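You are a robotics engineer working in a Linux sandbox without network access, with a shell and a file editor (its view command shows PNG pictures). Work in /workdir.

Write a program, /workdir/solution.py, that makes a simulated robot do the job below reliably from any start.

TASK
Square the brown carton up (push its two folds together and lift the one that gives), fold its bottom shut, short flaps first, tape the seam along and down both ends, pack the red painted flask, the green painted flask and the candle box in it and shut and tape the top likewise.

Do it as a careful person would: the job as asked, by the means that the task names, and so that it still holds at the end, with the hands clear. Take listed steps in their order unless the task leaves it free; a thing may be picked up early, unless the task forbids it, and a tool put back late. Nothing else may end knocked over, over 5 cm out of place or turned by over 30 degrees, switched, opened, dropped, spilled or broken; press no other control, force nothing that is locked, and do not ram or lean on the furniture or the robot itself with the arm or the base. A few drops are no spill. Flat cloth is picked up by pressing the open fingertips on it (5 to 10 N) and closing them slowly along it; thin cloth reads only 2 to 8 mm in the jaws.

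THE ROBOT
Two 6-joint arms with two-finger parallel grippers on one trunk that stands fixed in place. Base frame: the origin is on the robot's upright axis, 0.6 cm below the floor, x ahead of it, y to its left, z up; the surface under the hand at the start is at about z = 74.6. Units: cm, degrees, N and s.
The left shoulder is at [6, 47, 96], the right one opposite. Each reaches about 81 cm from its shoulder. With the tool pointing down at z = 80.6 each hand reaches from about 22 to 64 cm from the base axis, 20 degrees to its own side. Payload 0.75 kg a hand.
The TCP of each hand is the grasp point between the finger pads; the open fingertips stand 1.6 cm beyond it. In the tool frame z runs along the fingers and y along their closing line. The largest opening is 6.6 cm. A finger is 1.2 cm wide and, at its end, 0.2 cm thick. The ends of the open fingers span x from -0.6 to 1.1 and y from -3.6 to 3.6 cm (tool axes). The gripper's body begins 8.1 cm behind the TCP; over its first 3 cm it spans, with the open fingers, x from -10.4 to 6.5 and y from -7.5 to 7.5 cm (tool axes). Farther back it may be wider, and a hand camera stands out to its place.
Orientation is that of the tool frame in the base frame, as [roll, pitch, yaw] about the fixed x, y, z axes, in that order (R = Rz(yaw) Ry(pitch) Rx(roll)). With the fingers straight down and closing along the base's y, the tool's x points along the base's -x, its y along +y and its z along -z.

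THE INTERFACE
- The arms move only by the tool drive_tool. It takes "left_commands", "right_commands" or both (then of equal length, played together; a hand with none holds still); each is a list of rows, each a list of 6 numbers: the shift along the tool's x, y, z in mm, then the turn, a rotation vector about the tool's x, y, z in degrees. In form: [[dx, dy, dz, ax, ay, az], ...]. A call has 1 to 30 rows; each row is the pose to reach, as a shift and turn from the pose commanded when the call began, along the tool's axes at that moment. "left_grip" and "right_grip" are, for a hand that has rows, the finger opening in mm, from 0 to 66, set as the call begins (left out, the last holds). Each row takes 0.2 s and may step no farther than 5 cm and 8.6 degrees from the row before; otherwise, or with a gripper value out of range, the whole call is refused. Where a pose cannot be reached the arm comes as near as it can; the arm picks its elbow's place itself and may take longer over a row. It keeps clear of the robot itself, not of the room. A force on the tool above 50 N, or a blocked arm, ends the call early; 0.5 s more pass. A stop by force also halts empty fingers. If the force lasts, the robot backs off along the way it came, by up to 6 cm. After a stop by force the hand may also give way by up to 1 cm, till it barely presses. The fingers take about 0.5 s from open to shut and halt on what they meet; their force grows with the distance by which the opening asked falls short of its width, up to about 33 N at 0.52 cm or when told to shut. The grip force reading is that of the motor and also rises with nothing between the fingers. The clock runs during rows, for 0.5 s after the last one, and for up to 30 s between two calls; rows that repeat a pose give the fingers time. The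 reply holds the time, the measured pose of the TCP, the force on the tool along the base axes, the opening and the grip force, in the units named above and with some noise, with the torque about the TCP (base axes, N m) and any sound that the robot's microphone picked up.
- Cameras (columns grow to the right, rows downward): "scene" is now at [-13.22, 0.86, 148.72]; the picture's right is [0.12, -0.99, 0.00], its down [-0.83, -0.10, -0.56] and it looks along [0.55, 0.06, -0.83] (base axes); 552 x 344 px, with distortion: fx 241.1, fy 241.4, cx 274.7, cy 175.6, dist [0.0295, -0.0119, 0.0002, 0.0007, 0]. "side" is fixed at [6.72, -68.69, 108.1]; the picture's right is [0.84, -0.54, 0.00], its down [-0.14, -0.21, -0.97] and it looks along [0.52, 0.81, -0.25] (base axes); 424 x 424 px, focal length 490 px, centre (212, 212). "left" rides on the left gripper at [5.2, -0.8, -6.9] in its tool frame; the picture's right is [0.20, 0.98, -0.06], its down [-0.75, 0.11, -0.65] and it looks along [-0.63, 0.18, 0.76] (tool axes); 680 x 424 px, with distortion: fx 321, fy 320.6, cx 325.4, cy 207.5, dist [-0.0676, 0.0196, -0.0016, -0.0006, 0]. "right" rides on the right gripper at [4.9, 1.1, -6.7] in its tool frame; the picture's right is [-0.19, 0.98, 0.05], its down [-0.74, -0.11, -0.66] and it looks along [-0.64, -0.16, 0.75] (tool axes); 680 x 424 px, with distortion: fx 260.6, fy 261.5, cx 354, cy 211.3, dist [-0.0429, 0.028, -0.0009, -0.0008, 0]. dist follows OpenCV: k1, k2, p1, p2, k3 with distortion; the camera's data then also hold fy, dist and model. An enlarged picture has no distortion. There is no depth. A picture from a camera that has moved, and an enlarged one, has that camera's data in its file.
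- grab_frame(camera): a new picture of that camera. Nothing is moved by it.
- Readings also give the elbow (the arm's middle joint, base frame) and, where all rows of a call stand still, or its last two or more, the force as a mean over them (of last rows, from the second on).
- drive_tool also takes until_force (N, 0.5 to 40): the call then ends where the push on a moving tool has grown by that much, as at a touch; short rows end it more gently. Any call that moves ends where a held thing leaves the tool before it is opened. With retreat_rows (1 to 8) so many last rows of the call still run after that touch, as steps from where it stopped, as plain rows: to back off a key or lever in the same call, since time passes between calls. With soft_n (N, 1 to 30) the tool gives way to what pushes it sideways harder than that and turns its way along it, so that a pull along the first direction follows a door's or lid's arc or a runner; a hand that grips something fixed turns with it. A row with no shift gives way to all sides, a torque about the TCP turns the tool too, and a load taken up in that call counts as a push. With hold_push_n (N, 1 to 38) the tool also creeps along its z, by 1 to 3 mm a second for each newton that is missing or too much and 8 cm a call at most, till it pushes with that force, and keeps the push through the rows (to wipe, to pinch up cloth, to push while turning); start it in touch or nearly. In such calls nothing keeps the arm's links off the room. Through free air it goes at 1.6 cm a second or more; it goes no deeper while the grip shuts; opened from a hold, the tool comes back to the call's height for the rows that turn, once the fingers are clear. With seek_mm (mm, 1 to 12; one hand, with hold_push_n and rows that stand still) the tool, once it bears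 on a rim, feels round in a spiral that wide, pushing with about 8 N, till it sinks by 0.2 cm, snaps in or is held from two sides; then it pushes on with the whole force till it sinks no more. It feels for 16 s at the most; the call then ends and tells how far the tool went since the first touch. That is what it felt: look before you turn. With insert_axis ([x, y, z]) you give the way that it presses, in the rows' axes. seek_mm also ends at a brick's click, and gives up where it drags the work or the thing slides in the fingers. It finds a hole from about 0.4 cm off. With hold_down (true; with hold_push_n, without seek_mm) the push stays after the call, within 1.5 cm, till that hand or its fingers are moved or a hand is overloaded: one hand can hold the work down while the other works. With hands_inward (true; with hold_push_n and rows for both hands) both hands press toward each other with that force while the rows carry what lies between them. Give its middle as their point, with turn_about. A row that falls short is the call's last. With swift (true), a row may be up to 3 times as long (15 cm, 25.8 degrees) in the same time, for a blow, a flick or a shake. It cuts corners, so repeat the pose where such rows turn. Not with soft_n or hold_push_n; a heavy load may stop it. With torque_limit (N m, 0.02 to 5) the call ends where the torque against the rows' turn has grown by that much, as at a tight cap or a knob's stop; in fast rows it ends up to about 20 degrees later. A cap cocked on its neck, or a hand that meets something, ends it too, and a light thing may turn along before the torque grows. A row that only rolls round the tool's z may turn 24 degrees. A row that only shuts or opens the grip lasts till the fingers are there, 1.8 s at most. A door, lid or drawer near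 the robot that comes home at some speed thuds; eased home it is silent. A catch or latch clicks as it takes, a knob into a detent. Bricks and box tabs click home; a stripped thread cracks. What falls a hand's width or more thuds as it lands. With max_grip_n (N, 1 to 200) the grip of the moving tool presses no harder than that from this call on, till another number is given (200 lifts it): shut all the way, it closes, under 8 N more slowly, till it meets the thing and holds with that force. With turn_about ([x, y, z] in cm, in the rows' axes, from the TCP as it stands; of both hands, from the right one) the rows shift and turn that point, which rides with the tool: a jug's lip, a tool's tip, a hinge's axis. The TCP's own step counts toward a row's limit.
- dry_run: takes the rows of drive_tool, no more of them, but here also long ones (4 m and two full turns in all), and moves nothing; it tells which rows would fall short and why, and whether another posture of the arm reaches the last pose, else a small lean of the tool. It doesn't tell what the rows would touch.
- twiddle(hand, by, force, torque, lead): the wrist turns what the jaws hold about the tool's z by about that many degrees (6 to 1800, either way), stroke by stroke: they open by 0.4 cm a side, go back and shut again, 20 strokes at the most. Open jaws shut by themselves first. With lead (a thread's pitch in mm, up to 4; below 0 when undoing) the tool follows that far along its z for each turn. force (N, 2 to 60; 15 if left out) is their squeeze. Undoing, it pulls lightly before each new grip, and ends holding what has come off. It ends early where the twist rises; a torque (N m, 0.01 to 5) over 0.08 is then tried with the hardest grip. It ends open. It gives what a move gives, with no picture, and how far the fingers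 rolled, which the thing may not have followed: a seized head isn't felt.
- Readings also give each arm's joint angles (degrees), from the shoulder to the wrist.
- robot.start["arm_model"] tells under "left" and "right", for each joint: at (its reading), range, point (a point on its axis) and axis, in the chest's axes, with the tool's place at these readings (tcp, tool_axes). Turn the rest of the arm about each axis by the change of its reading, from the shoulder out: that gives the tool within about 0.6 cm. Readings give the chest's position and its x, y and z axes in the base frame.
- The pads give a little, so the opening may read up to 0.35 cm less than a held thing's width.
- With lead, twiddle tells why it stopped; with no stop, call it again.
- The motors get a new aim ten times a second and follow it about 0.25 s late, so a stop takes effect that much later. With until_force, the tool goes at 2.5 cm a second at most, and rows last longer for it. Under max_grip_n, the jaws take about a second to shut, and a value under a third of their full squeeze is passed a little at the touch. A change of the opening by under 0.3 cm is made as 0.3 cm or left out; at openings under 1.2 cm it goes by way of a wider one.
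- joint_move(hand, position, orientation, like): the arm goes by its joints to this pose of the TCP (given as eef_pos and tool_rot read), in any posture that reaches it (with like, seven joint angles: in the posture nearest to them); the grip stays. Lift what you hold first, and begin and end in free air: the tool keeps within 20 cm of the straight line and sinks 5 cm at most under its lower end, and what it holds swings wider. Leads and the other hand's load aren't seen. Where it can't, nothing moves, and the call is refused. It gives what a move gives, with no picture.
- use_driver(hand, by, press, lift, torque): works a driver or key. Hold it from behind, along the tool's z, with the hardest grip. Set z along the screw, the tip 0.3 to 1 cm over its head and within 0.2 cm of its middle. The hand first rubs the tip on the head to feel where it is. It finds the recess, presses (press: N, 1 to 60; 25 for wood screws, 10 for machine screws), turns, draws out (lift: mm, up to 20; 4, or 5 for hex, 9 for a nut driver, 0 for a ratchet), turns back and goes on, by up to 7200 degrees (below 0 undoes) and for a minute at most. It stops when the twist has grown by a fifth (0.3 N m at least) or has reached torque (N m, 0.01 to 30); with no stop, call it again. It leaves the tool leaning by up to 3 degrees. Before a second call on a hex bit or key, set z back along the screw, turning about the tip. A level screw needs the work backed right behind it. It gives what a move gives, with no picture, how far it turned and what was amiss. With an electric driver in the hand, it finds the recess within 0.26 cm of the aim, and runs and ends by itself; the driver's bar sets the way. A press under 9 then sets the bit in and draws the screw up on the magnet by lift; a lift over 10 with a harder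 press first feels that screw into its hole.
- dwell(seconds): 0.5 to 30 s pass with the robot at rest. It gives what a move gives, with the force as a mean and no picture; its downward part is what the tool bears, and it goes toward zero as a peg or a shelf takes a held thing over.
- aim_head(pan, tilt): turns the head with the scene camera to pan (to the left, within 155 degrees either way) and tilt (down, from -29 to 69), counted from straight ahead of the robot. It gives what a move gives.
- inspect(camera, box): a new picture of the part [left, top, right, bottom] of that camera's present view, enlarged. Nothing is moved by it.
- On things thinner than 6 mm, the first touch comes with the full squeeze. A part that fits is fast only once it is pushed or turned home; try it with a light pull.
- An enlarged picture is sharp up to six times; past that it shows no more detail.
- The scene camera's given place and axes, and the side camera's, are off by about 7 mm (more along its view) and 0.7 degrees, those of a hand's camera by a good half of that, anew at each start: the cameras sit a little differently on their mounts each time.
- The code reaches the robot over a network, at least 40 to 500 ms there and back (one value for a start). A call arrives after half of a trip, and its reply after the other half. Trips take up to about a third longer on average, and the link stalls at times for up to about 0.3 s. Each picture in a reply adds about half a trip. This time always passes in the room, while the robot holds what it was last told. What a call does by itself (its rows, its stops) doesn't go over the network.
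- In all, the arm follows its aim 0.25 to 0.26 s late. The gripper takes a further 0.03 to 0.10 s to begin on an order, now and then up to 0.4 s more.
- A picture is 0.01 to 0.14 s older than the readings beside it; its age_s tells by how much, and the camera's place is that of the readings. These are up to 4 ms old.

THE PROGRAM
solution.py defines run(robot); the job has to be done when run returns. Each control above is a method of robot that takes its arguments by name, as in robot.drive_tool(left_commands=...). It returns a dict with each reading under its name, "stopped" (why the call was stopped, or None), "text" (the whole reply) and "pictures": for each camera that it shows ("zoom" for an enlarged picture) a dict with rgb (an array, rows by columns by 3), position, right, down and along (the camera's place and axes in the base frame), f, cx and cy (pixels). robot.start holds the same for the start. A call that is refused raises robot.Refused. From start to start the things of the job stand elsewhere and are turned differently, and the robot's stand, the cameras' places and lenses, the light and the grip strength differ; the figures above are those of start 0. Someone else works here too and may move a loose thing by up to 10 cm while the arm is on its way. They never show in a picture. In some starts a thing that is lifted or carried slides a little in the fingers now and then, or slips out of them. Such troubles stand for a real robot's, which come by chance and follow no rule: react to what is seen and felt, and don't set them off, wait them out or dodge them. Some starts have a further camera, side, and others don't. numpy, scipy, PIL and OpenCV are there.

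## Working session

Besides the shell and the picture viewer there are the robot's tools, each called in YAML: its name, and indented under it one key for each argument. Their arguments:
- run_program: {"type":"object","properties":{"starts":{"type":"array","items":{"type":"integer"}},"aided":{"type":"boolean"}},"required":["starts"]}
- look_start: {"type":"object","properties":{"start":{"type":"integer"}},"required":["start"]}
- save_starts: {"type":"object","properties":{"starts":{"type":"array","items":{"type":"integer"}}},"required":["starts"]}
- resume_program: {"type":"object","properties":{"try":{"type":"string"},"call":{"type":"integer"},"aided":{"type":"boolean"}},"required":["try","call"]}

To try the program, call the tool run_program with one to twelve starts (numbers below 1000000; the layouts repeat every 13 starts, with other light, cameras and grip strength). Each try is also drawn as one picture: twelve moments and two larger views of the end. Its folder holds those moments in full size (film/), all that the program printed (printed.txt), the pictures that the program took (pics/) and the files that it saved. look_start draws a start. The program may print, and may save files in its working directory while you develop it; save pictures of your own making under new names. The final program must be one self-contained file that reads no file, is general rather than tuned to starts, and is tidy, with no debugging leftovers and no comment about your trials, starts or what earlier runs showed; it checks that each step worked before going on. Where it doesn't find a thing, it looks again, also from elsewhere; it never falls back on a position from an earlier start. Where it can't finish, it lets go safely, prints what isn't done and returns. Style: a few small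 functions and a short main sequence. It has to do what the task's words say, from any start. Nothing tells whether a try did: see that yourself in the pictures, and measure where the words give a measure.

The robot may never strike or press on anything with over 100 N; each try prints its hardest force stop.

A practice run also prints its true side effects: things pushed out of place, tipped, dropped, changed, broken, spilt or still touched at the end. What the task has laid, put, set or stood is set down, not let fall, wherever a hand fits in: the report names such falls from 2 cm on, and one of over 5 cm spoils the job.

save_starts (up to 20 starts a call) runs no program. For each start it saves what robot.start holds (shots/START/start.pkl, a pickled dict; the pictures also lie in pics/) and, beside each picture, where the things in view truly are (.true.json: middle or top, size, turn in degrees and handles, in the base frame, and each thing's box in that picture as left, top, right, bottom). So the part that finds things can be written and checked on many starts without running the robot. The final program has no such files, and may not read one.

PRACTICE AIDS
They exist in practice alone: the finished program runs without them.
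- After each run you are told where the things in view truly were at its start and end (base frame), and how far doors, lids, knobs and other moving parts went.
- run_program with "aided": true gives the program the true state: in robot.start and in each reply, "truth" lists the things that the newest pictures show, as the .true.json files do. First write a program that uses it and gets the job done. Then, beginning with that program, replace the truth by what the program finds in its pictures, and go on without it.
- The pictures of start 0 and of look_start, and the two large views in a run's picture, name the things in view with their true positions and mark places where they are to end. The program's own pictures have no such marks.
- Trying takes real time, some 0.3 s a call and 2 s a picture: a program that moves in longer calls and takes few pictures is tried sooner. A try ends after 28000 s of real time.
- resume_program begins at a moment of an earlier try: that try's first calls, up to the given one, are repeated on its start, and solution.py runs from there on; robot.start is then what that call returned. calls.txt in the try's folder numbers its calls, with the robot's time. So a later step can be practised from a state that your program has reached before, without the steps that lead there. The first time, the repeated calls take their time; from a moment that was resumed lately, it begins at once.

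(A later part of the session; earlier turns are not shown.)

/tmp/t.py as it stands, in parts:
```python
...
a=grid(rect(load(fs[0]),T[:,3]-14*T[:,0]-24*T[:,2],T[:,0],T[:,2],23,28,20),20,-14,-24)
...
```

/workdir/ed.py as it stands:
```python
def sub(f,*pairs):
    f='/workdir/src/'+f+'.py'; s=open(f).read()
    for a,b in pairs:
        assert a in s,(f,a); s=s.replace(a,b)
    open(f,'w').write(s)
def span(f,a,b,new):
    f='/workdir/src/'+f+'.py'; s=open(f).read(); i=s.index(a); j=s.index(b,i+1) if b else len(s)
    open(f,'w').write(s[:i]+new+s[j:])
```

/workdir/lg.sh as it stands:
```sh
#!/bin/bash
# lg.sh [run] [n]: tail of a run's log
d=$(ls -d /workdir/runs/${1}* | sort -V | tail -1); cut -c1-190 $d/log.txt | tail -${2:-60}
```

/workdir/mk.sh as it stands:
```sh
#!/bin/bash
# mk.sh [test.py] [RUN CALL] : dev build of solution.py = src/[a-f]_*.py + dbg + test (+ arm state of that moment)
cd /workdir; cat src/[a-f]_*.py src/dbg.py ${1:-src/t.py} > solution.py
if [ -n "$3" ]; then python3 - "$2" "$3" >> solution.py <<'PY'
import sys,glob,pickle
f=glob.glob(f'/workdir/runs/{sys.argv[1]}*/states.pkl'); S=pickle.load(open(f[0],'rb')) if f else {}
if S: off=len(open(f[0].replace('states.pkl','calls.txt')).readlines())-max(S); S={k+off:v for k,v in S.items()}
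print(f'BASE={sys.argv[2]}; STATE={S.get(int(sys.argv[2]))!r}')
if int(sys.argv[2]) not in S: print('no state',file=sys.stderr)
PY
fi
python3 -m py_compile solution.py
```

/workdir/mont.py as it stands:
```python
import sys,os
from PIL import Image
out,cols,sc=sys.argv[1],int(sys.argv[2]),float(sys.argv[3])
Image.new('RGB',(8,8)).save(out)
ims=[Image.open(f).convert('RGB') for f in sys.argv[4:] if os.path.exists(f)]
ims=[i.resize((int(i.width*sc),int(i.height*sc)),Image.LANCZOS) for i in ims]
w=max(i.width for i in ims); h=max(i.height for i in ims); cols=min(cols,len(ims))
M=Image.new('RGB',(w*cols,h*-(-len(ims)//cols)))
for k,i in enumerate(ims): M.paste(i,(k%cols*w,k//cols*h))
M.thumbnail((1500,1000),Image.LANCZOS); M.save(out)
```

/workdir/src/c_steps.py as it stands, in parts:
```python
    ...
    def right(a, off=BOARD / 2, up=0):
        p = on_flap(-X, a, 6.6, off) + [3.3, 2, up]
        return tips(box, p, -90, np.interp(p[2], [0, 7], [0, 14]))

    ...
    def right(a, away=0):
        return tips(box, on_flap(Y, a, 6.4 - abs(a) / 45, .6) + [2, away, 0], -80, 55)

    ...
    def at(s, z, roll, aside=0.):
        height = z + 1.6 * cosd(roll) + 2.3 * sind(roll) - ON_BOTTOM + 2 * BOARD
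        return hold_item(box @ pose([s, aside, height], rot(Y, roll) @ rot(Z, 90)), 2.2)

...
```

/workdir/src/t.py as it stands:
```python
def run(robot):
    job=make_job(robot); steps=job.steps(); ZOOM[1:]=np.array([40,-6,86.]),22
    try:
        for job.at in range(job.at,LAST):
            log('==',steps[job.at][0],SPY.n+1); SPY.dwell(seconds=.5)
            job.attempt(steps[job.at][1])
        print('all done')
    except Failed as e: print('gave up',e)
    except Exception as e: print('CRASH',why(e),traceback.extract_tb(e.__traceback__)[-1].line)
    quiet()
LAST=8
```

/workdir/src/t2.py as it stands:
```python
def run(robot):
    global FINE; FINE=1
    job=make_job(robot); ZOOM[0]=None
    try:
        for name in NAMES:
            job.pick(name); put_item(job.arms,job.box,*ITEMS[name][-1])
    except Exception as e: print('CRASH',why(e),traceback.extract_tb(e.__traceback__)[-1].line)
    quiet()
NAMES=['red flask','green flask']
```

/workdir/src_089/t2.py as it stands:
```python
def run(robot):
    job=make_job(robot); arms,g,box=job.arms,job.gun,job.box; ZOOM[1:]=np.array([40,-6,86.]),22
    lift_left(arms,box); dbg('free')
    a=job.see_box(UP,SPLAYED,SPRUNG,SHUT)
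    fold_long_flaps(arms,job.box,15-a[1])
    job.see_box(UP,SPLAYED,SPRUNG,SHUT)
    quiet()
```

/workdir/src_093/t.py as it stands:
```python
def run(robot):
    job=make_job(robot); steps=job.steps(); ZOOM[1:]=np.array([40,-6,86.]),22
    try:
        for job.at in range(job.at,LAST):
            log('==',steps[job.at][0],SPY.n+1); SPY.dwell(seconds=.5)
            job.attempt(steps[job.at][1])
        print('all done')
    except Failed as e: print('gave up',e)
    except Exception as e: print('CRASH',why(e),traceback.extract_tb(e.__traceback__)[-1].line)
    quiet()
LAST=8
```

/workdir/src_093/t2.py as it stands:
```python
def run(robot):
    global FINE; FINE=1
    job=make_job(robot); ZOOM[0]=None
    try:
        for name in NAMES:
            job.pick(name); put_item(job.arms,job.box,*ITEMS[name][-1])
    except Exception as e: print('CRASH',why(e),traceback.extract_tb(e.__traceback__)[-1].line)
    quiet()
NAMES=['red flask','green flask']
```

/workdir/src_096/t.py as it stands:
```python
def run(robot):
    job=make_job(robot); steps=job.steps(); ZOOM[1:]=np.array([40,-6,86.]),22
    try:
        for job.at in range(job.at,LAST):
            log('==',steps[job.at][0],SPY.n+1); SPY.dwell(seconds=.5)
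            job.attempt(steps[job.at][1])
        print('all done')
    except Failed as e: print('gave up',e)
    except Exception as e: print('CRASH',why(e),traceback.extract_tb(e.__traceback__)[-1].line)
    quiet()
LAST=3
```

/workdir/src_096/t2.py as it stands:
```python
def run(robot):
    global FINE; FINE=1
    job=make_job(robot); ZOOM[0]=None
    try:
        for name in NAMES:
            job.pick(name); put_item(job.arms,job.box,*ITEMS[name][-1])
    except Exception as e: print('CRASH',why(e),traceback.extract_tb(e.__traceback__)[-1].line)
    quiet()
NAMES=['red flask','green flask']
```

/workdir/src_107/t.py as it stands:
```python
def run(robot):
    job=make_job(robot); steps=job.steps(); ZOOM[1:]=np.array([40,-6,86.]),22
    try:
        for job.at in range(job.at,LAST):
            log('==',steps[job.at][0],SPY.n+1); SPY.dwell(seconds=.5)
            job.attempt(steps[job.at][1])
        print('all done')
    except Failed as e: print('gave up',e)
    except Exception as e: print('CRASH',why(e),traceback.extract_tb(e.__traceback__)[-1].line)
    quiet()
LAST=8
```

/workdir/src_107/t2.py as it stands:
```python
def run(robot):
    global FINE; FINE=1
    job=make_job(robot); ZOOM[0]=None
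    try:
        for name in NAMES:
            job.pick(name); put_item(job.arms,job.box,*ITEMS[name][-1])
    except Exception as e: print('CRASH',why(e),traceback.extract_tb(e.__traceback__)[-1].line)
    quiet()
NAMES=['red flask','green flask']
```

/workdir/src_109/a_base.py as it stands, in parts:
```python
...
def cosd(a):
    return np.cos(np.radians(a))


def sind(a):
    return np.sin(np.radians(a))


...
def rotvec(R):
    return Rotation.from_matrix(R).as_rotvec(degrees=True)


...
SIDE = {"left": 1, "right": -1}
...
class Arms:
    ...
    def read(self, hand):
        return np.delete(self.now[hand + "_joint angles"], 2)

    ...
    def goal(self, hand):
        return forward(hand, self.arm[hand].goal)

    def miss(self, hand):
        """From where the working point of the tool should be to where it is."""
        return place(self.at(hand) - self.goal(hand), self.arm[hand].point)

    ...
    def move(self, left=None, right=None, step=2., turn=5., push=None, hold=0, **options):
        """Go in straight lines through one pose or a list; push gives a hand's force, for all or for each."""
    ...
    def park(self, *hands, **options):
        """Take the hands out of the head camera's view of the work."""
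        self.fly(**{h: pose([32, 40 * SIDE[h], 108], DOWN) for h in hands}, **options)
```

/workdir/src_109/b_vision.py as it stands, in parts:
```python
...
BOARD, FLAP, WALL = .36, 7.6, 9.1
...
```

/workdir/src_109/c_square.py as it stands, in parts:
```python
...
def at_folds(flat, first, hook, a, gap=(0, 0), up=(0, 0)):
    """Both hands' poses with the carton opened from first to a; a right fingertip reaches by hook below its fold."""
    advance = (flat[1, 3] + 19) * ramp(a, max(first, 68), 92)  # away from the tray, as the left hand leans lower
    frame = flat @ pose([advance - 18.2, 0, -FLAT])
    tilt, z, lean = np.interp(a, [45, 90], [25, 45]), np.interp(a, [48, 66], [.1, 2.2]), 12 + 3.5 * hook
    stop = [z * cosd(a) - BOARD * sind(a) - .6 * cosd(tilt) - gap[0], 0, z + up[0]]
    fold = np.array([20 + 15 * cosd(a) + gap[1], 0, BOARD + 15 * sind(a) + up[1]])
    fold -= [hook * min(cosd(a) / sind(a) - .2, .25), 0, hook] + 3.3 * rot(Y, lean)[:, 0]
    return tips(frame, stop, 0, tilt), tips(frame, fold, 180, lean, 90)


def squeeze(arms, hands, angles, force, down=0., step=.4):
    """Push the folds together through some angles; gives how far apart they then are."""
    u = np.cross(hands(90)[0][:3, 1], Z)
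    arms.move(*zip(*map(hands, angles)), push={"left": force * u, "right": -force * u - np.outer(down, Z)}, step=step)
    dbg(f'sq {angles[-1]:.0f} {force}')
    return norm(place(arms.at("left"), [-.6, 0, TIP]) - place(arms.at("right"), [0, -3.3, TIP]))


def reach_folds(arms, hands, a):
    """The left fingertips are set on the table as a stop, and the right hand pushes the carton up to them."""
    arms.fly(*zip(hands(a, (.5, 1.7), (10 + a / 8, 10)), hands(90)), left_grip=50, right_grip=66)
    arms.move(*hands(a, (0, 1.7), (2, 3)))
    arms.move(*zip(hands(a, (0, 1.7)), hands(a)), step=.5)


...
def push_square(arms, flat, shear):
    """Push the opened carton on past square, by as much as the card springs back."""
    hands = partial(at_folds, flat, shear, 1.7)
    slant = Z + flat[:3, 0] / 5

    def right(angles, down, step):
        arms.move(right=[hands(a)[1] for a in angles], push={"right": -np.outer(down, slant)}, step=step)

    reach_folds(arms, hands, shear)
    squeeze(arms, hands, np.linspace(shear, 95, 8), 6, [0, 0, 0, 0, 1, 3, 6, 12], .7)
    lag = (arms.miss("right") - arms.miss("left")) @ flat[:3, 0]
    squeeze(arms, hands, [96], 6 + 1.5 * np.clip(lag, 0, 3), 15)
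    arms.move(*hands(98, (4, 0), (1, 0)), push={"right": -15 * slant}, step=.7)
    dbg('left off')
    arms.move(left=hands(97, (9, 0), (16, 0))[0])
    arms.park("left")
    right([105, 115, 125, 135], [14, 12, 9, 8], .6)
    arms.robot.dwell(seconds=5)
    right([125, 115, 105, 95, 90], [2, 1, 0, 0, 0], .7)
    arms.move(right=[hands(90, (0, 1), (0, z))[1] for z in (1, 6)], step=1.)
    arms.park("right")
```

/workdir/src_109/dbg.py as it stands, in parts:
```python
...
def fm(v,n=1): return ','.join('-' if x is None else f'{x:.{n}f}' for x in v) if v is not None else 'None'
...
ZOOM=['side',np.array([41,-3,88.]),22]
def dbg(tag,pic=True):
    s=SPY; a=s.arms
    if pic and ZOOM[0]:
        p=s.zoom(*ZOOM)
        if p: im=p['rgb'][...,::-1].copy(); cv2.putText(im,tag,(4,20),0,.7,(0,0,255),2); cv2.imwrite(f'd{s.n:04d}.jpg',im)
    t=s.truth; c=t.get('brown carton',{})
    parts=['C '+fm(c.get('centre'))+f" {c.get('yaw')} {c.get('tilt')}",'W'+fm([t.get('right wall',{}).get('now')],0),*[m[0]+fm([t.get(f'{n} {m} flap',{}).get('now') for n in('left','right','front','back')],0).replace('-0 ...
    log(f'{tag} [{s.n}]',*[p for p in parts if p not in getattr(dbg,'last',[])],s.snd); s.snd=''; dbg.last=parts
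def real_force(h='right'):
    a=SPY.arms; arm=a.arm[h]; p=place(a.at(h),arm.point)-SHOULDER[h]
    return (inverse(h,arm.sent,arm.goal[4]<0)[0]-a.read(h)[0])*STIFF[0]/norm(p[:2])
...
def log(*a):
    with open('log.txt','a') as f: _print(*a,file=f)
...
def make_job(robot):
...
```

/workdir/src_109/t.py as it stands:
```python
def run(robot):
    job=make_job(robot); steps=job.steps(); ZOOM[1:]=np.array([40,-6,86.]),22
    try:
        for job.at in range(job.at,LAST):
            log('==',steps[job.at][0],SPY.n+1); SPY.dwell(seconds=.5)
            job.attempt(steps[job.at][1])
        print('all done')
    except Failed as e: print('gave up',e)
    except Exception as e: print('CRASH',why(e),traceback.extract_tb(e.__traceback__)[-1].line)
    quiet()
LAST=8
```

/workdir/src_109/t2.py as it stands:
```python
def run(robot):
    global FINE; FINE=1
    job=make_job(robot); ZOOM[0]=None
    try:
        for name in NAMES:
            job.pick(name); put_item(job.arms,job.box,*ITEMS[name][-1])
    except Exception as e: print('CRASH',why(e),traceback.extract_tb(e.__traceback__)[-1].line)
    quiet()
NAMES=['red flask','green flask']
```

```bash
cd /workdir; cut -c1-200 runs/113_start114/log.txt | head -70; python3 mont.py /tmp/a.png 5 .5 $(ls runs/113_start114/d0*.jpg | awk -F/ '{n=substr($3,2,4)+0; if(n>=95 && n<=170) print}')
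```

```text
== find the carton 6
# carton [9] 41.3,-14.8,75.2 -88 (2,-2) s0.87
# cal 0.8,0.8,0.9,0.9,0.9 dq -1.7,0.2,0.1,1.3,2.5,-1.0 0.1,0.1,0.3,1.9,-3.7,-3.8
== square it up 57
# carton [59] 42.9,-14.0,74.2 -87 (1.61) s1.00
slid [65] C 42.8,-7.6,73.8 -106.0 0 W2 b0,0,0,0 t0,0,0,0 l0.2,0.0,0.1 r0.5,-0.4,0.3  
# carton [70] 41.4,-14.2,74.2 -105 (1.45) s1.00
sq 2 7 [76] C 43.1,-6.9,73.9 -106.0 0 l0.3,-0.4,0.3 r0.1,0.1,-0.2 
sq 11 7 [78] C 43.1,-6.9,74.6 -106.0 4 l0.3,-0.5,0.3 r0.2,-0.1,-0.1 
sq 11 17 [80] C 43.2,-7.0,73.9 -106.0 0 W12 r0.3,0.1,0.1 
sq 28 8 [82] C 43.1,-7.0,73.9 -106.0 1 W30 l0.1,-0.6,0.3 r0.3,0.2,0.3 
sq 70 6 [84] C 42.0,-8.2,74.7 -105.0 5 W82 l-0.7,-0.7,-0.4 r0.0,0.7,0.3 
sq 40 1 [86] C 42.8,-6.8,73.8 -106.0 0 W40 l-0.2,-0.2,0.2 r-0.1,0.2,0.1 
sq 28 0 [88] C 43.1,-6.8,73.8 -107.0 0 W27 l0.0,-0.2,0.2 r-0.1,0.1,-0.3 
# carton [92] 41.6,-13.4,74.2 -106 (26.47) s0.97
sq 95 6 [97] C 42.5,-9.1,74.2 -106.0 1 W86 l0.4,1.8,-1.6 r0.3,0.1,0.2 
sq 96 8.431978341755533 [99] W87 l0.4,1.7,-1.5 r0.3,0.3,0.2 
left off [101] C 42.1,-7.3,74.1 -105.0 1 W84 l-1.4,-0.1,-2.5 r-0.3,0.7,0.1 
  STOPPED 102 stopped in row 3 (left hand): the force on the tool passed its limit at 50 N (the readings are from after the stop); the commanded
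FAILED 102 square>push_square>move>drive>drive stopped in row 3 (left hand): the force on the tool passed its limit a
failed [103] C 42.2,-6.3,74.1 -102.0 1 W80 l-3.0,-3.7,-17.5 r-0.3,0.6,-0.1 
  STOPPED 108 stopped in row 15 (left hand): the arm was blocked (hand on something outside); the commanded pose is now the measured one
# carton [118] 44.5,-4.4,74.2 -103 (17.34) s0.33
# carton [120] 44.5,-4.4,74.2 -103 (17.63) s0.32
# carton [123] 55.3,0.5,74.2 -117 (0.38) s0.31
FAILED 123 square>see_lying>find the carton is not to be seen
failed [124] C 45.6,2.2,75.9 -104.0 12 W27 b0,1,1,0 t0,0,1,0 l-0.0,0.1,0.1 r0.0,-0.2,-0.2 
# LIMIT right 15,-9,68,-2,125,19 jump 2 attempt self.retreat(hands)
# carton [134] 44.7,-3.3,74.2 -114 (28.72) s0.40
sq 95 6 [140] C 37.0,-10.3,75.7 -110.0 11 b0,1,1,1 l-2.0,-1.8,0.2 r-0.6,0.2,-1.1 
sq 96 6.0 [142] C 37.1,-10.3,75.7 -110.0 11 l-1.9,-1.9,0.2 r-0.7,0.1,-1.7 
left off [144] C 37.1,-10.0,73.8 -110.0 0 W28 l-0.2,0.2,-0.6 r-0.9,-0.3,-2.0 
# carton [153] 35.2,-16.5,74.2 -109 (27.91) s0.81
sq 95 6 [158] C 37.5,-9.5,74.2 -110.0 1 W86 l0.2,1.6,-1.5 r0.3,0.1,0.2 
sq 96 8.125272621294783 [160] C 37.4,-9.5,74.2 -110.0 1 W88 r0.3,0.3,0.2 
left off [162] C 38.3,-6.3,74.0 -110.0 1 W76 l-0.6,1.0,-2.4 r-0.2,0.3,-0.2 
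# carton [171] 39.9,-1.0,74.2 -105 (36.33) s0.84
sq 95 6 [177] C 37.3,-9.6,73.8 -107.0 0 W88 b2,1,0,1 t0,0,0,0 l0.9,0.7,-0.1 r-0.2,0.2,-0.1 
sq 96 7.189887755624138 [179] C 36.1,-13.0,73.8 -107.0 0 W108 b1,1,0,1 l-0.9,-1.0,-0.0 r-0.2,0.7,-0.5 
left off [181] C 36.1,-13.1,73.8 -107.0 0 W109 l-0.2,0.0,-0.3 r-0.4,0.4,-0.7 
# carton [190] 35.4,-18.3,74.2 -106 (94.34) s0.63
stood [198] C 45.6,0.7,85.8 144.0 90 W89 b1,1,0,0 t0,0,1,-1 l-0.2,0.1,-0.1 r0.1,0.1,0.3 
== shut and tape the bottom 202
# box [204] 41.6,-4.9,90.3 145 (91,-0,1,-1) s0.82
short 50 [208] C 45.9,0.1,85.8 143.0 90 W86 b50,48,0,0 t0,0,1,0 l-0.4,-0.2,-0.2 r0.2,-0.3,-0.2 
reseat [212] C 45.1,0.8,85.8 145.0 90 W87 b51,105,0,-1 l-0.0,0.1,-0.6 r-0.4,0.3,-0.4 
short 90 [214] C 45.0,0.7,85.8 145.0 90 W88 b92,105,0,-1 t0,0,0,1 r-0.3,0.2,-0.3 
long 1 [220] C 45.1,0.7,85.8 144.0 90 b94,94,62,-1 t0,0,1,0 l-0.1,-0.3,-0.0 r-0.3,0.1,-0.5 
left flap [225] C 45.0,0.8,85.8 145.0 90 b94,94,30,-1 l0.1,0.0,0.0 
long 1 flat [231] C 44.9,0.8,85.8 145.0 90 b94,94,90,-1 l-0.1,-0.1,-0.2 r-0.3,0.1,-0.6 
both flat [237] C 44.8,0.5,85.8 145.0 90 b90,90,90,90 t0,0,-2,3 l-0.2,-0.4,-0.2 r0.0,0.1,0.2 
straddle [243] C 45.0,0.9,85.8 145.0 90 t0,0,2,-1 l-0.3,-0.3,0.1 r-0.0,0.1,0.3 
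# box [247] 40.8,-4.6,90.3 146 (93,90,92,90) s0.94
== tape 247
# tape gun [249] 43.0,-44.3,76.5 53 () s0.91
# confirm -0.0,-0.0 0.94
# gun -0.1,-0.0,0.2,0.1,7.3,-0.1 0.83,0.70 [258] 57.2,-14.5,108.8 54 () s0.83
  p 261 z-4 felt 0.0 miss -0.0,0.0,-0.1 F 5.3 slip -0.3,-0.2,1.1 0 g2.2 G23.3  rip
  p 262 z-0 felt 0.0 miss 0.2,-0.0,-0.0 F 5.2 slip -0.2,-0.3,1.1 0 g2.2 G23.0  rip rip
roll -12,-0,-8 0 felt 0.2,-0.0,0.0 miss 0.2,-0.0,-0.0 F 5.2 [262] C 45.0,1.0,85.8 145.0 90 l-0.2,-0.2,0.2 r-0.2,0.1,-0.0 slip -0.2,-0.3,1.1 0 g2.2  rip rip
# gun 0.0,-0.0,0.1,-0.0,0.0,-0.0 1.00,0.68 [265] 55.1,-13.9,105.5 145 () s1.00
roll -6,1,-15 0 felt 0.0,0.0,-0.1 miss -0.1,0.0,0.0 F 1.2 [268] l-0.3,-0.2,0.2 r0.1,-0.1,0.0 slip -0.2,-0.3,1.1 -0 g2.2  rip rip
roll -3,1,-15 0 felt 0.0,0.0,-0.2 miss -0.1,0.1,-0.1 F 1.3 [269] r0.1,-0.1,-0.1 slip -0.2,-0.4,1.1 -1 g2.2  rip
roll 0,1,-15 0 felt 0.0,0.0,-0.1 miss -0.2,-0.0,0.0 F 1.4 [270] r0.1,-0.1,0.0 slip -0.2,-0.3,1.1 -0 g2.2  rip
roll 3,1,-15 0 felt 0.0,0.0,-0.3 miss -0.0,0.0,-0.0 F 1.0 [276] t0,0,1,0 l-0.2,-0.1,0.1 r-0.0,-0.0,-0.0 slip -0.2,-0.3,1.1 -1 g2.2  rip, rip
roll 6,1,-15 0 felt 0.0,0.0,-0.3 miss 0.2,0.1,-0.0 F 0.7 [277] r-0.2,0.0,-0.0 slip -0.2,-0.3,0.9 -1 g2.2  rip
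roll 9,1,-15 0 felt 0.0,0.0,-0.3 miss 0.0,0.1,-0.0 F 0.8 [278] r-0.1,-0.1,-0.0 slip -0.2,-0.4,1.0 -1 g2.2  rip
corner [283] r-0.0,0.4,0.2 slip 0.3,-0.1,0.6 -2 g2.2 
  p 287 z-2 felt 0.0 miss -0.1,-0.0,-0.1 F -5.5 slip 0.3,-0.0,0.7 -2 g2.2 G23.1  rip
  p 288 z-5 felt -0.1 miss -0.3,-0.1,0.7 F -5.7 slip 0.3,-0.2,0.8 -3 g2.2 G22.5  rip rip
```

```bash
cd /workdir && grep -n -B14 -A22 "FAILED 384" runs/113_start116/log.txt | cut -c1-220; grep -h -A2 "^stood" runs/113*/log.txt | cut -c1-160
```

```text
113-  items red -6.2,-0.6,-7.0 -0 0; gre 1.3,-0.6,-7.1 -9 5; can 1.3,-28.3,-7.3 26 0;
114-# area 19 23 2
115-== pack the candle box 367
116-# box [369] 40.9,-2.8,82.2 145 (88,-54,1,1) s0.94
117-== pick 369
118-# inside [371] 40.9,-2.8,82.2 145 (90,-51,0,0) s0.00
119-  items red -6.6,-0.6,-7.0 0 0; gre 0.8,-0.6,-7.1 -9 5; can 1.1,-28.3,-7.3 26 0;
120-# area 17 22 2
121-# candle box [374] 56.0,20.4,74.9 81 (-0.00) s0.99
122-# gaps 9.0,9.0
123-# confirm -0.0,-0.0 0.87
124-  tray 380 c 48.0,23.0,74.9 79 t0; g 40.6,-1.8,75.1 -134 t5; r 46.7,-6.1,75.2 55 t0; miss -0.4,0.2,-1.1
125-# first grip 0.0
126-# grip 0.0
127:FAILED 384 pack>pick>pick_item the fingers missed it
128-failed [385] l-0.4,0.1,-0.6 r-0.0,-0.1,0.2 
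129-# box [394] 40.9,-2.8,82.2 145 (88,-54,1,1) s0.95
130-== pick 394
131-# inside [396] 40.9,-2.8,82.2 145 (90,-51,0,0) s0.00
132-  items red -6.6,-0.6,-7.0 0 0; gre 0.8,-0.6,-7.1 -9 5; can 9.1,-25.1,-7.3 24 0;
133-# area 16 20 2
134-# candle box [399] 47.8,22.4,74.9 78 (0.00) s0.99
135-# gaps 9.0,9.0
136-# confirm -0.0,-0.0 0.66
137-  tray 405 c 47.9,23.0,74.9 78 t0; miss -0.2,0.1,-0.6
138-# first grip 4.38
139-# grip 4.38
140-lifted 4.38 in 2.0,-0.2,0.4 tilt 0 low 6.0 [412] l-0.0,-0.1,0.0 r-0.1,-0.1,0.0 
141-  tray 413 c 47.1,23.2,80.4 75 t0; miss -0.0,-0.1,0.0
142-above in 2.0,-0.0,0.3 tilt 47 low 22.0 [417] l0.1,-0.1,0.5 
143-half in [419] l0.3,-0.2,0.6 
144-down [421] l0.0,-0.0,0.0 
145-out [425] l-0.1,-0.1,-0.2 
146-# inside [428] 40.9,-2.8,82.2 145 (90,-51,0,0) s0.00
147-  items red -6.6,-0.6,-7.0 0 0; gre 0.8,-0.7,-7.0 -10 0; can -2.1,-0.8,-4.1 -6 0;
148-# area 15 13 40
149-== shut and tape the top 430
stood [198] C 45.6,0.7,85.8 144.0 90 W89 b1,1,0,0 t0,0,1,-1 l-0.2,0.1,-0.1 r0.1,0.1,0.3 
== shut and tape the bottom 202
# box [204] 41.6,-4.9,90.3 145 (91,-0,1,-1) s0.82
--
stood [132] C 45.1,1.4,86.2 146.0 90 W89 t0,0,1,0 l-0.1,0.1,0.3 r-0.0,0.1,0.1 
== shut and tape the bottom 136
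# box [138] 41.1,-4.4,90.7 146 (92,-1,2,-2) s0.86
--
stood [140] C 45.4,2.2,85.3 146.0 90 W89 t0,0,1,-1 l-0.1,0.2,0.2 r-0.2,0.2,0.3 
== shut and tape the bottom 144
# box [146] 40.9,-4.6,89.6 146 (92,-1,2,0) s0.90
--
stood [118] C 46.3,1.5,86.8 147.0 90 W88 t0,0,1,0 l0.1,0.0,0.1 r0.1,0.3,0.4 
== shut and tape the bottom 122
# box [124] 41.4,-4.5,91.3 147 (93,-1,1,-1) s0.86
```

View /tmp/a.png

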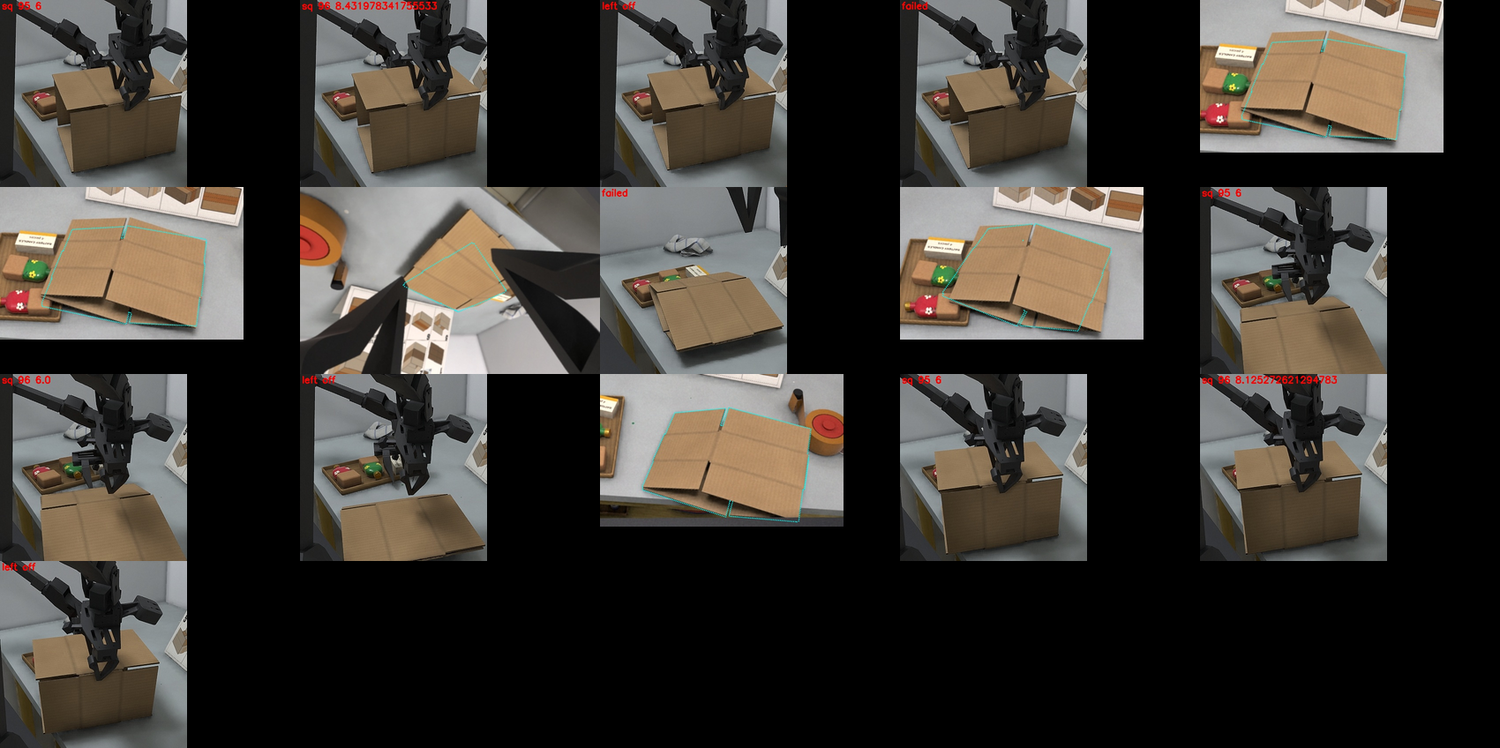

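```bash
cd /workdir && for f in $(ls runs/{099,10[0-9],113}*/log.txt 2>/dev/null); do grep -H -E "^sq (70|95)" $f | sed 's/runs.//; s/.log.txt:/ /; s/ b[-0-9,]*//; s/ t[-0-9,]*//' | cut -c1-100; done | tail -44
python3 - <<'EOF'
exec(open('/workdir/ed.py').read())
sub('c_square',
('''    tilt, z, lean = np.interp(a, [45, 90], [25, 45]), np.interp(a, [48, 66], [.1, 2.2]), 12 + 3.5 * hook
    stop = [z * cosd(a) - BOARD * sind(a) - .6 * cosd(tilt) - gap[0], 0, z + up[0]]
''','''    tilt, lean = np.interp(a, [45, 90], [25, 45]), 12 + 3.5 * hook
    r = 2.4 if first > 5 else 0  # up the wall, since fingertips in the crease get wedged as it nears square
    stop = [r * cosd(a) - BOARD * sind(a) - .6 * cosd(tilt) - gap[0], 0, .1 + r * sind(a) + up[0]]
'''),
('The left fingertips are set on the table as a stop','The left fingertips are set down as a stop'))
EOF
sed 's/LAST=8/LAST=2/' src/t.py > src/t2.py; ./mk.sh src/t2.py 113_start114 92
```

```text
100_start106 sq 70 6 [128] C 43.0,-5.0,75.6 -90.0 3 W76 l-0.1,-0.3,0.1 r-0.3,0.9,0.2 
100_start106 sq 95 6 [142] C 43.0,-9.0,75.7 -91.0 3 W94 l0.0,0.8,-0.9 r-0.4,0.8,0.3 
100_start109 sq 70 6 [83] C 43.2,-5.7,75.4 -94.0 2 W76 l-0.2,-0.3,-0.1 r-0.1,0.6,0.1 
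100_start109 sq 95 6 [97] C 43.2,-7.9,75.4 -95.0 2 W83 l0.3,2.0,-1.3 r0.4,-0.4,0.1 
106_start107 sq 95 6 [104] C 41.0,-9.5,74.2 -78.0 3 W94 l-0.0,0.6,-0.8 r-0.1,0.2,0.6  
107_start106 sq 70 6 [117] C 43.0,-4.0,76.0 -89.0 5 l-0.3,-0.4,-0.3 r-0.3,0.9,0.3 
107_start106 sq 95 6 [131] C 42.8,-9.7,75.1 -90.0 0 W94 l0.6,0.6,-0.2 r-0.6,0.6,-0.0 
107_start109 sq 70 6 [83] C 43.0,-4.7,75.9 -94.0 5 W81 l-0.5,-0.4,-0.3 r-0.1,0.7,0.4 
107_start109 sq 95 6 [96] C 42.9,-9.0,75.4 -95.0 1 W90 l0.1,1.1,-1.4 r0.0,0.0,0.2 
107_start20 sq 70 6 [89] C 39.1,-2.2,74.3 -91.0 6 W79 l-0.1,-0.1,-0.2 r-0.1,0.7,0.3 
107_start20 sq 95 6 [103] C 38.9,-9.8,73.8 -90.0 2 W93 l-0.1,0.7,-1.3 r-0.0,0.6,0.4 
107_start22 sq 70 6 [84] C 41.1,-4.3,75.4 -88.0 5 W80 l-0.4,-0.4,-0.4 r-0.3,1.0,0.2 
107_start22 sq 95 6 [98] C 41.0,-9.8,74.9 -88.0 2 W92 l-0.1,0.7,-1.4 r-0.2,0.4,0.2 
107_start24 sq 70 6 [97] C 38.7,-0.8,75.1 -90.0 6 W81 l-0.6,-0.5,-0.1 r-0.3,0.8,0.3 
107_start24 sq 95 6 [111] C 38.6,-9.8,74.5 -89.0 2 W93 l-0.3,0.7,-1.4 r-0.1,0.5,0.2 
107_start24 sq 95 6 [130] C 39.0,-9.8,74.5 -90.0 2 W92 l-0.6,0.6,-1.5 r-0.3,0.4,0.2 
107_start24 sq 95 6 [149] C 39.7,-9.8,74.4 -89.0 2 W92 l-0.5,0.7,-1.5 r-0.3,0.4,0.1 
107_start24 sq 95 6 [168] C 39.1,-12.0,74.1 -91.0 0 W101 l-0.8,-0.8,0.2 r-0.6,0.5,-0.3 
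107_start24 sq 95 6 [186] C 39.6,-12.5,74.1 -93.0 0 W105 l-1.2,-1.1,0.3 r-0.8,1.0,-0.5 
107_start26 sq 70 6 [84] C 42.5,-1.8,75.7 -87.0 6 W81 l-0.8,-0.5,-0.2 r-0.3,1.0,0.2 
107_start26 sq 95 6 [98] C 43.1,-9.6,75.1 -89.0 1 W89 l0.0,0.9,-1.5 r-0.0,0.1,0.1 
113_start114 sq 70 6 [84] C 42.0,-8.2,74.7 -105.0 5 W82 l-0.7,-0.7,-0.4 r0.0,0.7,0.3 
113_start114 sq 95 6 [97] C 42.5,-9.1,74.2 -106.0 1 W86 l0.4,1.8,-1.6 r0.3,0.1,0.2 
113_start114 sq 95 6 [140] C 37.0,-10.3,75.7 -110.0 11 l-2.0,-1.8,0.2 r-0.6,0.2,-1.1 
113_start114 sq 95 6 [158] C 37.5,-9.5,74.2 -110.0 1 W86 l0.2,1.6,-1.5 r0.3,0.1,0.2 
113_start114 sq 95 6 [177] C 37.3,-9.6,73.8 -107.0 0 W88 l0.9,0.7,-0.1 r-0.2,0.2,-0.1 
113_start115 sq 70 6 [97] C 38.4,-0.7,75.1 -88.0 6 W82 l-0.5,-0.3,-0.1 r-0.2,0.9,0.3 
113_start115 sq 95 6 [111] C 38.6,-9.7,74.5 -89.0 2 W93 l-0.4,0.8,-1.4 r-0.0,0.4,0.2 
113_start116 sq 70 6 [105] C 40.2,-3.7,74.1 -88.0 5 l-0.4,-0.3,-0.3 r-0.0,0.9,0.3 
113_start116 sq 95 6 [119] C 40.0,-9.0,73.5 -88.0 2 W90 l-0.3,0.8,-1.6 r-0.2,0.1,0.3 
113_start117 sq 70 6 [83] C 42.1,-1.9,75.7 -87.0 5 W81 l-0.5,-0.4,-0.3 r-0.4,0.9,0.3 
113_start117 sq 95 6 [97] C 42.6,-9.5,75.2 -89.0 2 W91 l0.1,0.9,-1.3 r-0.1,0.3,0.2 
```

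resume_program:
  try: "113_start114"
  call: 92
  aided: true

```text
start 114: the program ran to its end; ended at 402 s after 77 calls; force stops 0; side effects: order tray was pushed out of place; picture: runs/114_start114/film.png
truly, at the start (base frame, cm): brown carton middle [41.9, -7.1, 73.8], turned -88.0 degrees; red painted flask middle [36.4, 18.4, 75.8], turned 90.0 degrees; brown carton inside top [38.0, -7.3, 81.5], turned -88.0 degrees; green painted flask middle [45.3, 17.8, 75.8], turned -101.0 degrees; candle box middle [54.1, 17.4, 75.6], turned 82.0 degrees; order tray middle [45.1, 18.8, 74.5], turned -93.0 degrees; brown carton left bottom flap middle [33.9, -4.9, 74.5], turned to 0.0 degrees (shut 90.0, open 0.0); brown carton front bottom flap middle [33.6, -7.4, 73.8], turned to 0.0 degrees (shut 90.0, open 0.0); brown carton back bottom flap middle [34.1, -22.4, 74.7], turned to 0.0 degrees (shut 90.0, open 0.0); brown carton left wall middle [41.9, -4.6, 74.5], turned to 2.0 degrees (shut 90.0, open 0.0); brown carton back wall middle [42.5, -22.1, 74.7], turned to 178.0 degrees (shut 90.0, open 0.0); brown carton right bottom flap middle [34.6, -24.9, 74.1], turned to -0.0 degrees (shut 90.0, open 0.0); brown carton right wall middle [42.6, -24.6, 74.1], turned to 2.0 degrees (shut 90.0, open 0.0); brown carton left top flap middle [49.8, -4.3, 74.5], turned to 0.0 degrees (shut 90.0, open 0.0); brown carton front top flap middle [50.3, -6.8, 73.8], turned to 0.0 degrees (shut 90.0, open 0.0); brown carton back top flap middle [50.9, -21.8, 74.7], turned to 0.0 degrees (shut 90.0, open 0.0)
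truly, at the end (base frame, cm): brown carton middle [45.2, 0.9, 85.8], turned 144.0 degrees; red painted flask middle [39.5, 28.1, 75.8], turned 81.0 degrees; brown carton inside top [40.8, -5.3, 89.8], turned 144.0 degrees; green painted flask middle [48.3, 26.3, 75.8], turned -110.0 degrees; candle box middle [56.9, 24.5, 75.6], turned 73.0 degrees; order tray middle [48.2, 27.3, 74.5], turned -102.0 degrees; brown carton right bottom flap middle [32.4, 0.6, 93.8], turned to -0.1 degrees (shut 90.0, open 0.0); brown carton front bottom flap middle [45.2, 0.9, 94.2], turned to 0.2 degrees (shut 90.0, open 0.0)
truly, parts that move: brown carton left bottom flap turns from 90 (shut) to 0 (open) degrees: 0 at the start, 0 to 1.5 on the way, 1.3 at the end; brown carton front bottom flap turns from 90 (shut) to 0 (open) degrees: 0 at the start, 0 to 0.4 on the way, 0.2 at the end; brown carton back bottom flap turns from 90 (shut) to 0 (open) degrees: 0 at the start, -10.2 to 0.6 on the way, 0 at the end; brown carton left wall turns from 90 (shut) to 0 (open) degrees: 2 at the start, 2 to 135 on the way, 89.5 at the end; brown carton back wall turns from 90 (shut) to 0 (open) degrees: 178 at the start, 45 to 178 on the way, 90.5 at the end; brown carton right bottom flap turns from 90 (shut) to 0 (open) degrees: -0 at the start, -0.1 to -0 on the way, -0.1 at the end; brown carton right wall turns from 90 (shut) to 0 (open) degrees: 2 at the start, 2 to 135 on the way, 89.5 at the end; brown carton left top flap turns from 90 (shut) to 0 (open) degrees: 0 at the start, 0 to 0 on the way, 0 at the end
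all done
```

```bash
cd /workdir && ./lg.sh
```

```text
== square it up 96
# carton [98] 41.6,-13.4,74.2 -106 (26.51) s0.96
sq 95 6 [104] C 42.3,-9.4,73.9 -106.0 0 W84 b0,0,0,0 t0,0,0,0 l1.4,1.2,-0.2 r0.2,-0.1,-0.0  
sq 96 8.341215139711256 [106] C 42.4,-9.4,73.8 -106.0 0 W86 l1.5,1.1,-0.3 r0.3,-0.1,-0.0 
left off [108] C 42.8,-7.8,73.8 -107.0 0 W82 l-0.1,0.0,-0.5 r0.2,0.1,-0.1 
# carton [117] 44.5,-1.7,74.2 -101 (30.18) s0.92
sq 95 6 [123] C 42.6,-8.5,73.9 -102.0 0 b1,0,0,0 l2.0,1.6,0.0 r-0.0,-0.0,-0.1 
sq 96 9.005409051619589 [125] C 42.7,-8.5,73.8 -101.0 0 W84 l2.1,1.6,0.0 r0.3,-0.0,-0.1 
left off [127] C 43.5,-4.7,73.8 -102.0 0 W69 l0.6,0.8,-0.2 r0.1,-0.2,-0.8 
# carton [136] 44.4,-0.3,74.2 -101 (32.44) s0.89
sq 95 6 [142] C 42.3,-8.9,73.8 -102.0 0 W84 l1.6,1.3,-0.0 r-0.0,0.0,-0.2 
sq 96 8.399495429986473 [144] C 42.2,-9.8,73.8 -102.0 0 W92 l1.4,1.0,-0.0 r0.2,0.4,-0.1 
left off [146] C 40.2,-14.9,73.8 -104.0 0 W116 l-0.2,0.0,-0.3 r-1.0,0.4,-1.5 
# carton [155] 41.0,-18.2,74.2 -102 (93.05) s0.66
stood [163] C 45.3,0.9,85.9 144.0 90 W90 t0,0,1,0 l-0.1,0.1,0.2 r0.1,-0.0,0.1 
all done
```

```bash
cd /workdir && cat > src/t3.py <<'EOF'
def run(robot):
    job=make_job(robot); a=job.arms
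    def show(tag):
        ZOOM[:]='scene',np.array([44,2,84.]),15; dbg(tag)
        log('   ',*[f"{h[0]} q {fm(a.read(h),0)} F {a.now[h+'_ft_force']} real {real_force(h):.1f} rot {fm(rotvec(a.at(h)[:3,:3]@a.goal(h)[:3,:3].T))}" for h in SIDE])
    show('at')
    hands=partial(at_folds,job.flat,26.5,1.7)
    for f,d in (6,4),(3,4),(6,4),(8,4),(10,4):
        a.move(*hands(95),push={"left":f*job.flat[:3,0],"right":-f*job.flat[:3,0]-d*Z},step=.4); show(f'{f} {d}')
    SPY.aim_head(pan=150,tilt=-20)
EOF
./mk.sh src/t3.py 114_start114 104
```

```text
(no output)
```

resume_program:
  try: "114_start114"
  call: 104
  aided: true

```text
start 114: the program ran to its end; ended at 236 s after 15 calls; force stops 0; side effects: carton right is still touched; carton left is still touched; carton left bottom is still touched; picture: runs/115_start114/film.png
truly, at the start (base frame, cm): brown carton middle [41.9, -7.1, 73.8], turned -88.0 degrees; red painted flask middle [36.4, 18.4, 75.8], turned 90.0 degrees; brown carton inside top [38.0, -7.3, 81.5], turned -88.0 degrees; green painted flask middle [45.3, 17.8, 75.8], turned -101.0 degrees; candle box middle [54.1, 17.4, 75.6], turned 82.0 degrees; order tray middle [45.1, 18.8, 74.5], turned -93.0 degrees; brown carton left bottom flap middle [33.9, -4.9, 74.5], turned to 0.0 degrees (shut 90.0, open 0.0); brown carton front bottom flap middle [33.6, -7.4, 73.8], turned to 0.0 degrees (shut 90.0, open 0.0); brown carton back bottom flap middle [34.1, -22.4, 74.7], turned to 0.0 degrees (shut 90.0, open 0.0); brown carton left wall middle [41.9, -4.6, 74.5], turned to 2.0 degrees (shut 90.0, open 0.0); brown carton back wall middle [42.5, -22.1, 74.7], turned to 178.0 degrees (shut 90.0, open 0.0); brown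 carton right bottom flap middle [34.6, -24.9, 74.1], turned to -0.0 degrees (shut 90.0, open 0.0); brown carton right wall middle [42.6, -24.6, 74.1], turned to 2.0 degrees (shut 90.0, open 0.0); brown carton left top flap middle [49.8, -4.3, 74.5], turned to 0.0 degrees (shut 90.0, open 0.0); brown carton front top flap middle [50.3, -6.8, 73.8], turned to 0.0 degrees (shut 90.0, open 0.0); brown carton back top flap middle [50.9, -21.8, 74.7], turned to 0.0 degrees (shut 90.0, open 0.0)
truly, at the end (base frame, cm): brown carton middle [40.0, -14.9, 74.4], turned -109.0 degrees; red painted flask middle [36.4, 18.4, 75.8], turned 90.0 degrees; brown carton inside top [36.4, -13.2, 82.0], turned -109.0 degrees; green painted flask middle [45.3, 17.8, 75.8], turned -101.0 degrees; candle box middle [54.1, 17.4, 75.6], turned 82.0 degrees; brown carton left wall middle [44.5, -2.2, 80.7], turned to 113.0 degrees (shut 90.0, open 0.0); brown carton left bottom flap middle [36.9, 0.5, 80.7], turned to 0.4 degrees (shut 90.0, open 0.0); brown carton back wall middle [42.2, -8.6, 88.2], turned to 67.0 degrees (shut 90.0, open 0.0); brown carton right wall middle [37.7, -21.3, 81.9], turned to 113.0 degrees (shut 90.0, open 0.0); brown carton left top flap middle [52.0, -4.8, 80.7], turned to 0.0 degrees (shut 90.0, open 0.0); brown carton back bottom flap middle [34.3, -5.8, 88.2], turned to 0.5 degrees (shut 90.0, open 0.0); brown carton back top flap middle [50.1, -11.4, 88.2], turned to 0.0 degrees (shut 90.0, open 0.0); brown carton right bottom flap middle [30.2, -18.7, 81.9], turned to -0.1 degrees (shut 90.0, open 0.0); brown carton right top flap middle [45.2, -24.0, 81.9], turned to -0.0 degrees (shut 90.0, open 0.0); brown carton front bottom flap middle [32.1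, -12.1, 74.4], turned to 0.4 degrees (shut 90.0, open 0.0); brown carton front top flap middle [47.9, -17.7, 74.4], turned to 0.0 degrees (shut 90.0, open 0.0)
truly, parts that move: brown carton left bottom flap turns from 90 (shut) to 0 (open) degrees: 0 at the start, 0 to 0.4 on the way, 0.4 at the end; brown carton front bottom flap turns from 90 (shut) to 0 (open) degrees: 0 at the start, 0 to 0.4 on the way, 0.4 at the end; brown carton back bottom flap turns from 90 (shut) to 0 (open) degrees: 0 at the start, 0 to 0.5 on the way, 0.5 at the end; brown carton left wall turns from 90 (shut) to 0 (open) degrees: 2 at the start, 2 to 113 on the way, 113 at the end; brown carton back wall turns from 90 (shut) to 0 (open) degrees: 178 at the start, 67 to 178 on the way, 67 at the end; brown carton right bottom flap turns from 90 (shut) to 0 (open) degrees: -0 at the start, -0.1 to -0 on the way, -0.1 at the end; brown carton right wall turns from 90 (shut) to 0 (open) degrees: 2 at the start, 2 to 113 on the way, 113 at the end; brown carton left top flap turns from 90 (shut) to 0 (open) degrees: 0 at the start, 0 to 0 on the way, 0 at the end
```

```bash
cd /workdir && ./lg.sh; python3 mont.py /tmp/a.png 3 .85 runs/115*/d0*.jpg
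```

```text
at [108] C 42.4,-9.4,73.9 -106.0 0 W85 b0,0,0,0 t0,0,0,0 l1.4,1.2,-0.2 r0.3,-0.0,-0.1  
    l q 37,58,63,52,52,-100 F [-3.9, 16.3, 3.1] real 8.5 rot 0.3,-0.8,0.9 r q 36,17,101,13,52,46 F [-9.7, -14.2, 13.7] real 4.5 rot 0.1,-0.3,0.5
6 4 [110] C 42.3,-9.5,73.9 -106.0 0 W86 l1.4,1.1,-0.1 r0.4,0.1,0.0 
    l q 37,58,63,53,52,-100 F [-3.9, 14.1, 4.1] real 8.5 rot 0.1,-0.8,1.0 r q 36,17,101,13,52,46 F [-6.2, -9.8, 5.7] real 3.9 rot 0.1,-0.2,0.1
3 4 [112] C 42.1,-10.2,73.9 -106.0 0 W90 l1.1,0.6,-0.1 r0.3,0.2,0.0 
    l q 38,58,63,53,51,-100 F [3.1, 3.2, 1.7] real 4.8 rot -0.1,-0.9,0.9 r q 36,17,101,13,52,47 F [-3.6, -6.0, 4.3] real 2.1 rot 0.1,-0.2,-0.0
6 4 [114] C 41.2,-12.6,74.0 -108.0 1 W102 l0.0,-0.4,0.0 r0.1,0.5,-0.0 
    l q 39,58,63,53,51,-100 F [-4.8, 9.2, 2.2] real 4.5 rot -0.4,-0.5,-0.3 r q 36,17,101,13,52,47 F [1.3, -1.3, 2.8] real 2.0 rot 0.1,-0.2,0.0
8 4 [116] C 40.5,-14.1,74.2 -109.0 2 W109 l-1.7,-1.9,0.2 r-0.3,0.9,-0.1 
    l q 41,58,62,54,51,-100 F [4.3, -0.1, 0.0] real 1.9 rot -0.8,-0.2,-2.0 r q 37,17,101,13,52,47 F [-4.1, -3.7, 0.8] real 1.4 rot 0.2,0.0,0.4
10 4 [118] C 40.0,-14.9,74.4 -109.0 3 W113 l-2.2,-2.3,0.2 r-0.5,1.2,-0.1 
    l q 42,58,62,54,51,-100 F [1.7, 1.0, -0.1] real 2.3 rot -0.9,-0.1,-2.4 r q 38,17,101,13,51,47 F [-5.2, -5.7, 1.2] real 1.0 rot 0.3,-0.2,0.9
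```

View /tmp/a.png

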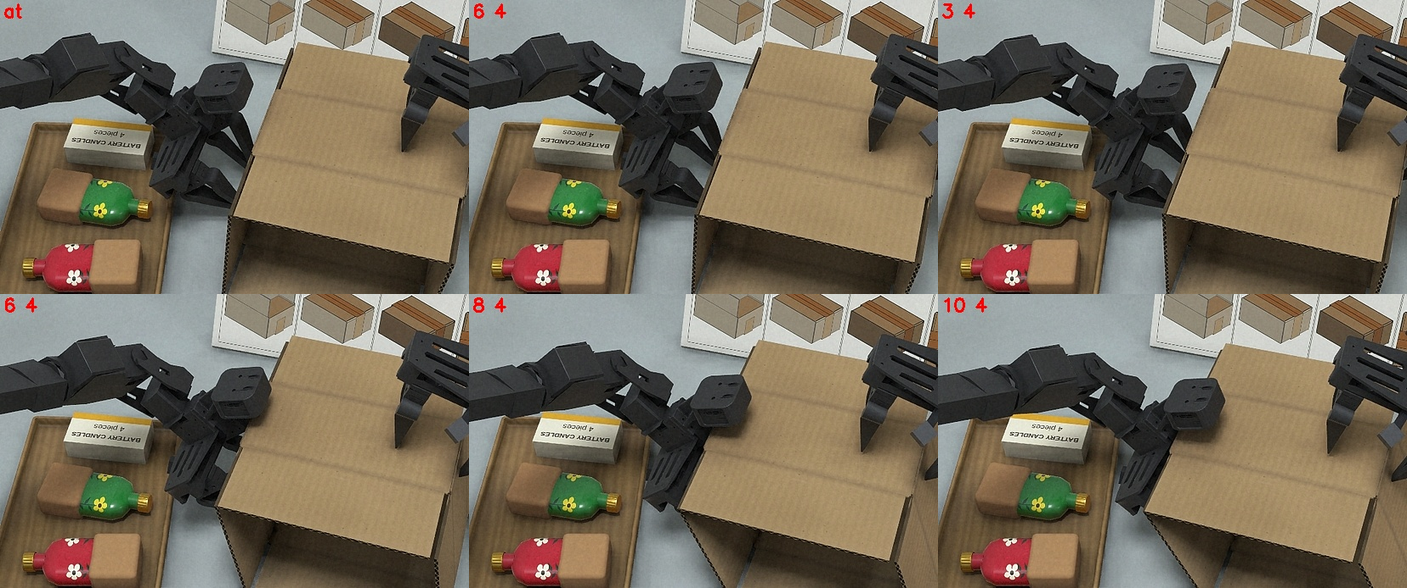

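```bash
cd /workdir && python3 - <<'EOF'
exec(open('/workdir/ed.py').read())
span('c_square','    squeeze(arms, hands, np.linspace(shear, 95','    arms.robot.dwell','''    squeeze(arms, hands, np.linspace(shear, 99, 8), 6, [0, 0, 0, 0, 1, 2, 3, 4], .7)
    for force in 7.5, 9, 10.5, 12, 13.5:
        if (arms.miss("right") - arms.miss("left")) @ flat[:3, 0] > .5:
            squeeze(arms, hands, [99], force, force / 2)
    squeeze(arms, hands, [99], 4, 13, .7)
    arms.move(*hands(101, (4, 0), (1, 0)), push={"right": -13 * slant}, step=.7)
    dbg('left off')
    arms.move(left=hands(100, (9, 0), (16, 0))[0])
    arms.park("left")
    right([107, 115, 125, 135], [13, 12, 9, 8], .6)
    dbg('135')
''')
sub('c_square',("dbg(f'sq {angles[-1]:.0f} {force}')","dbg(f'sq {angles[-1]:.0f} {force:.0f}')"))
EOF
./mk.sh src/t2.py
```

```text
(no output)
```

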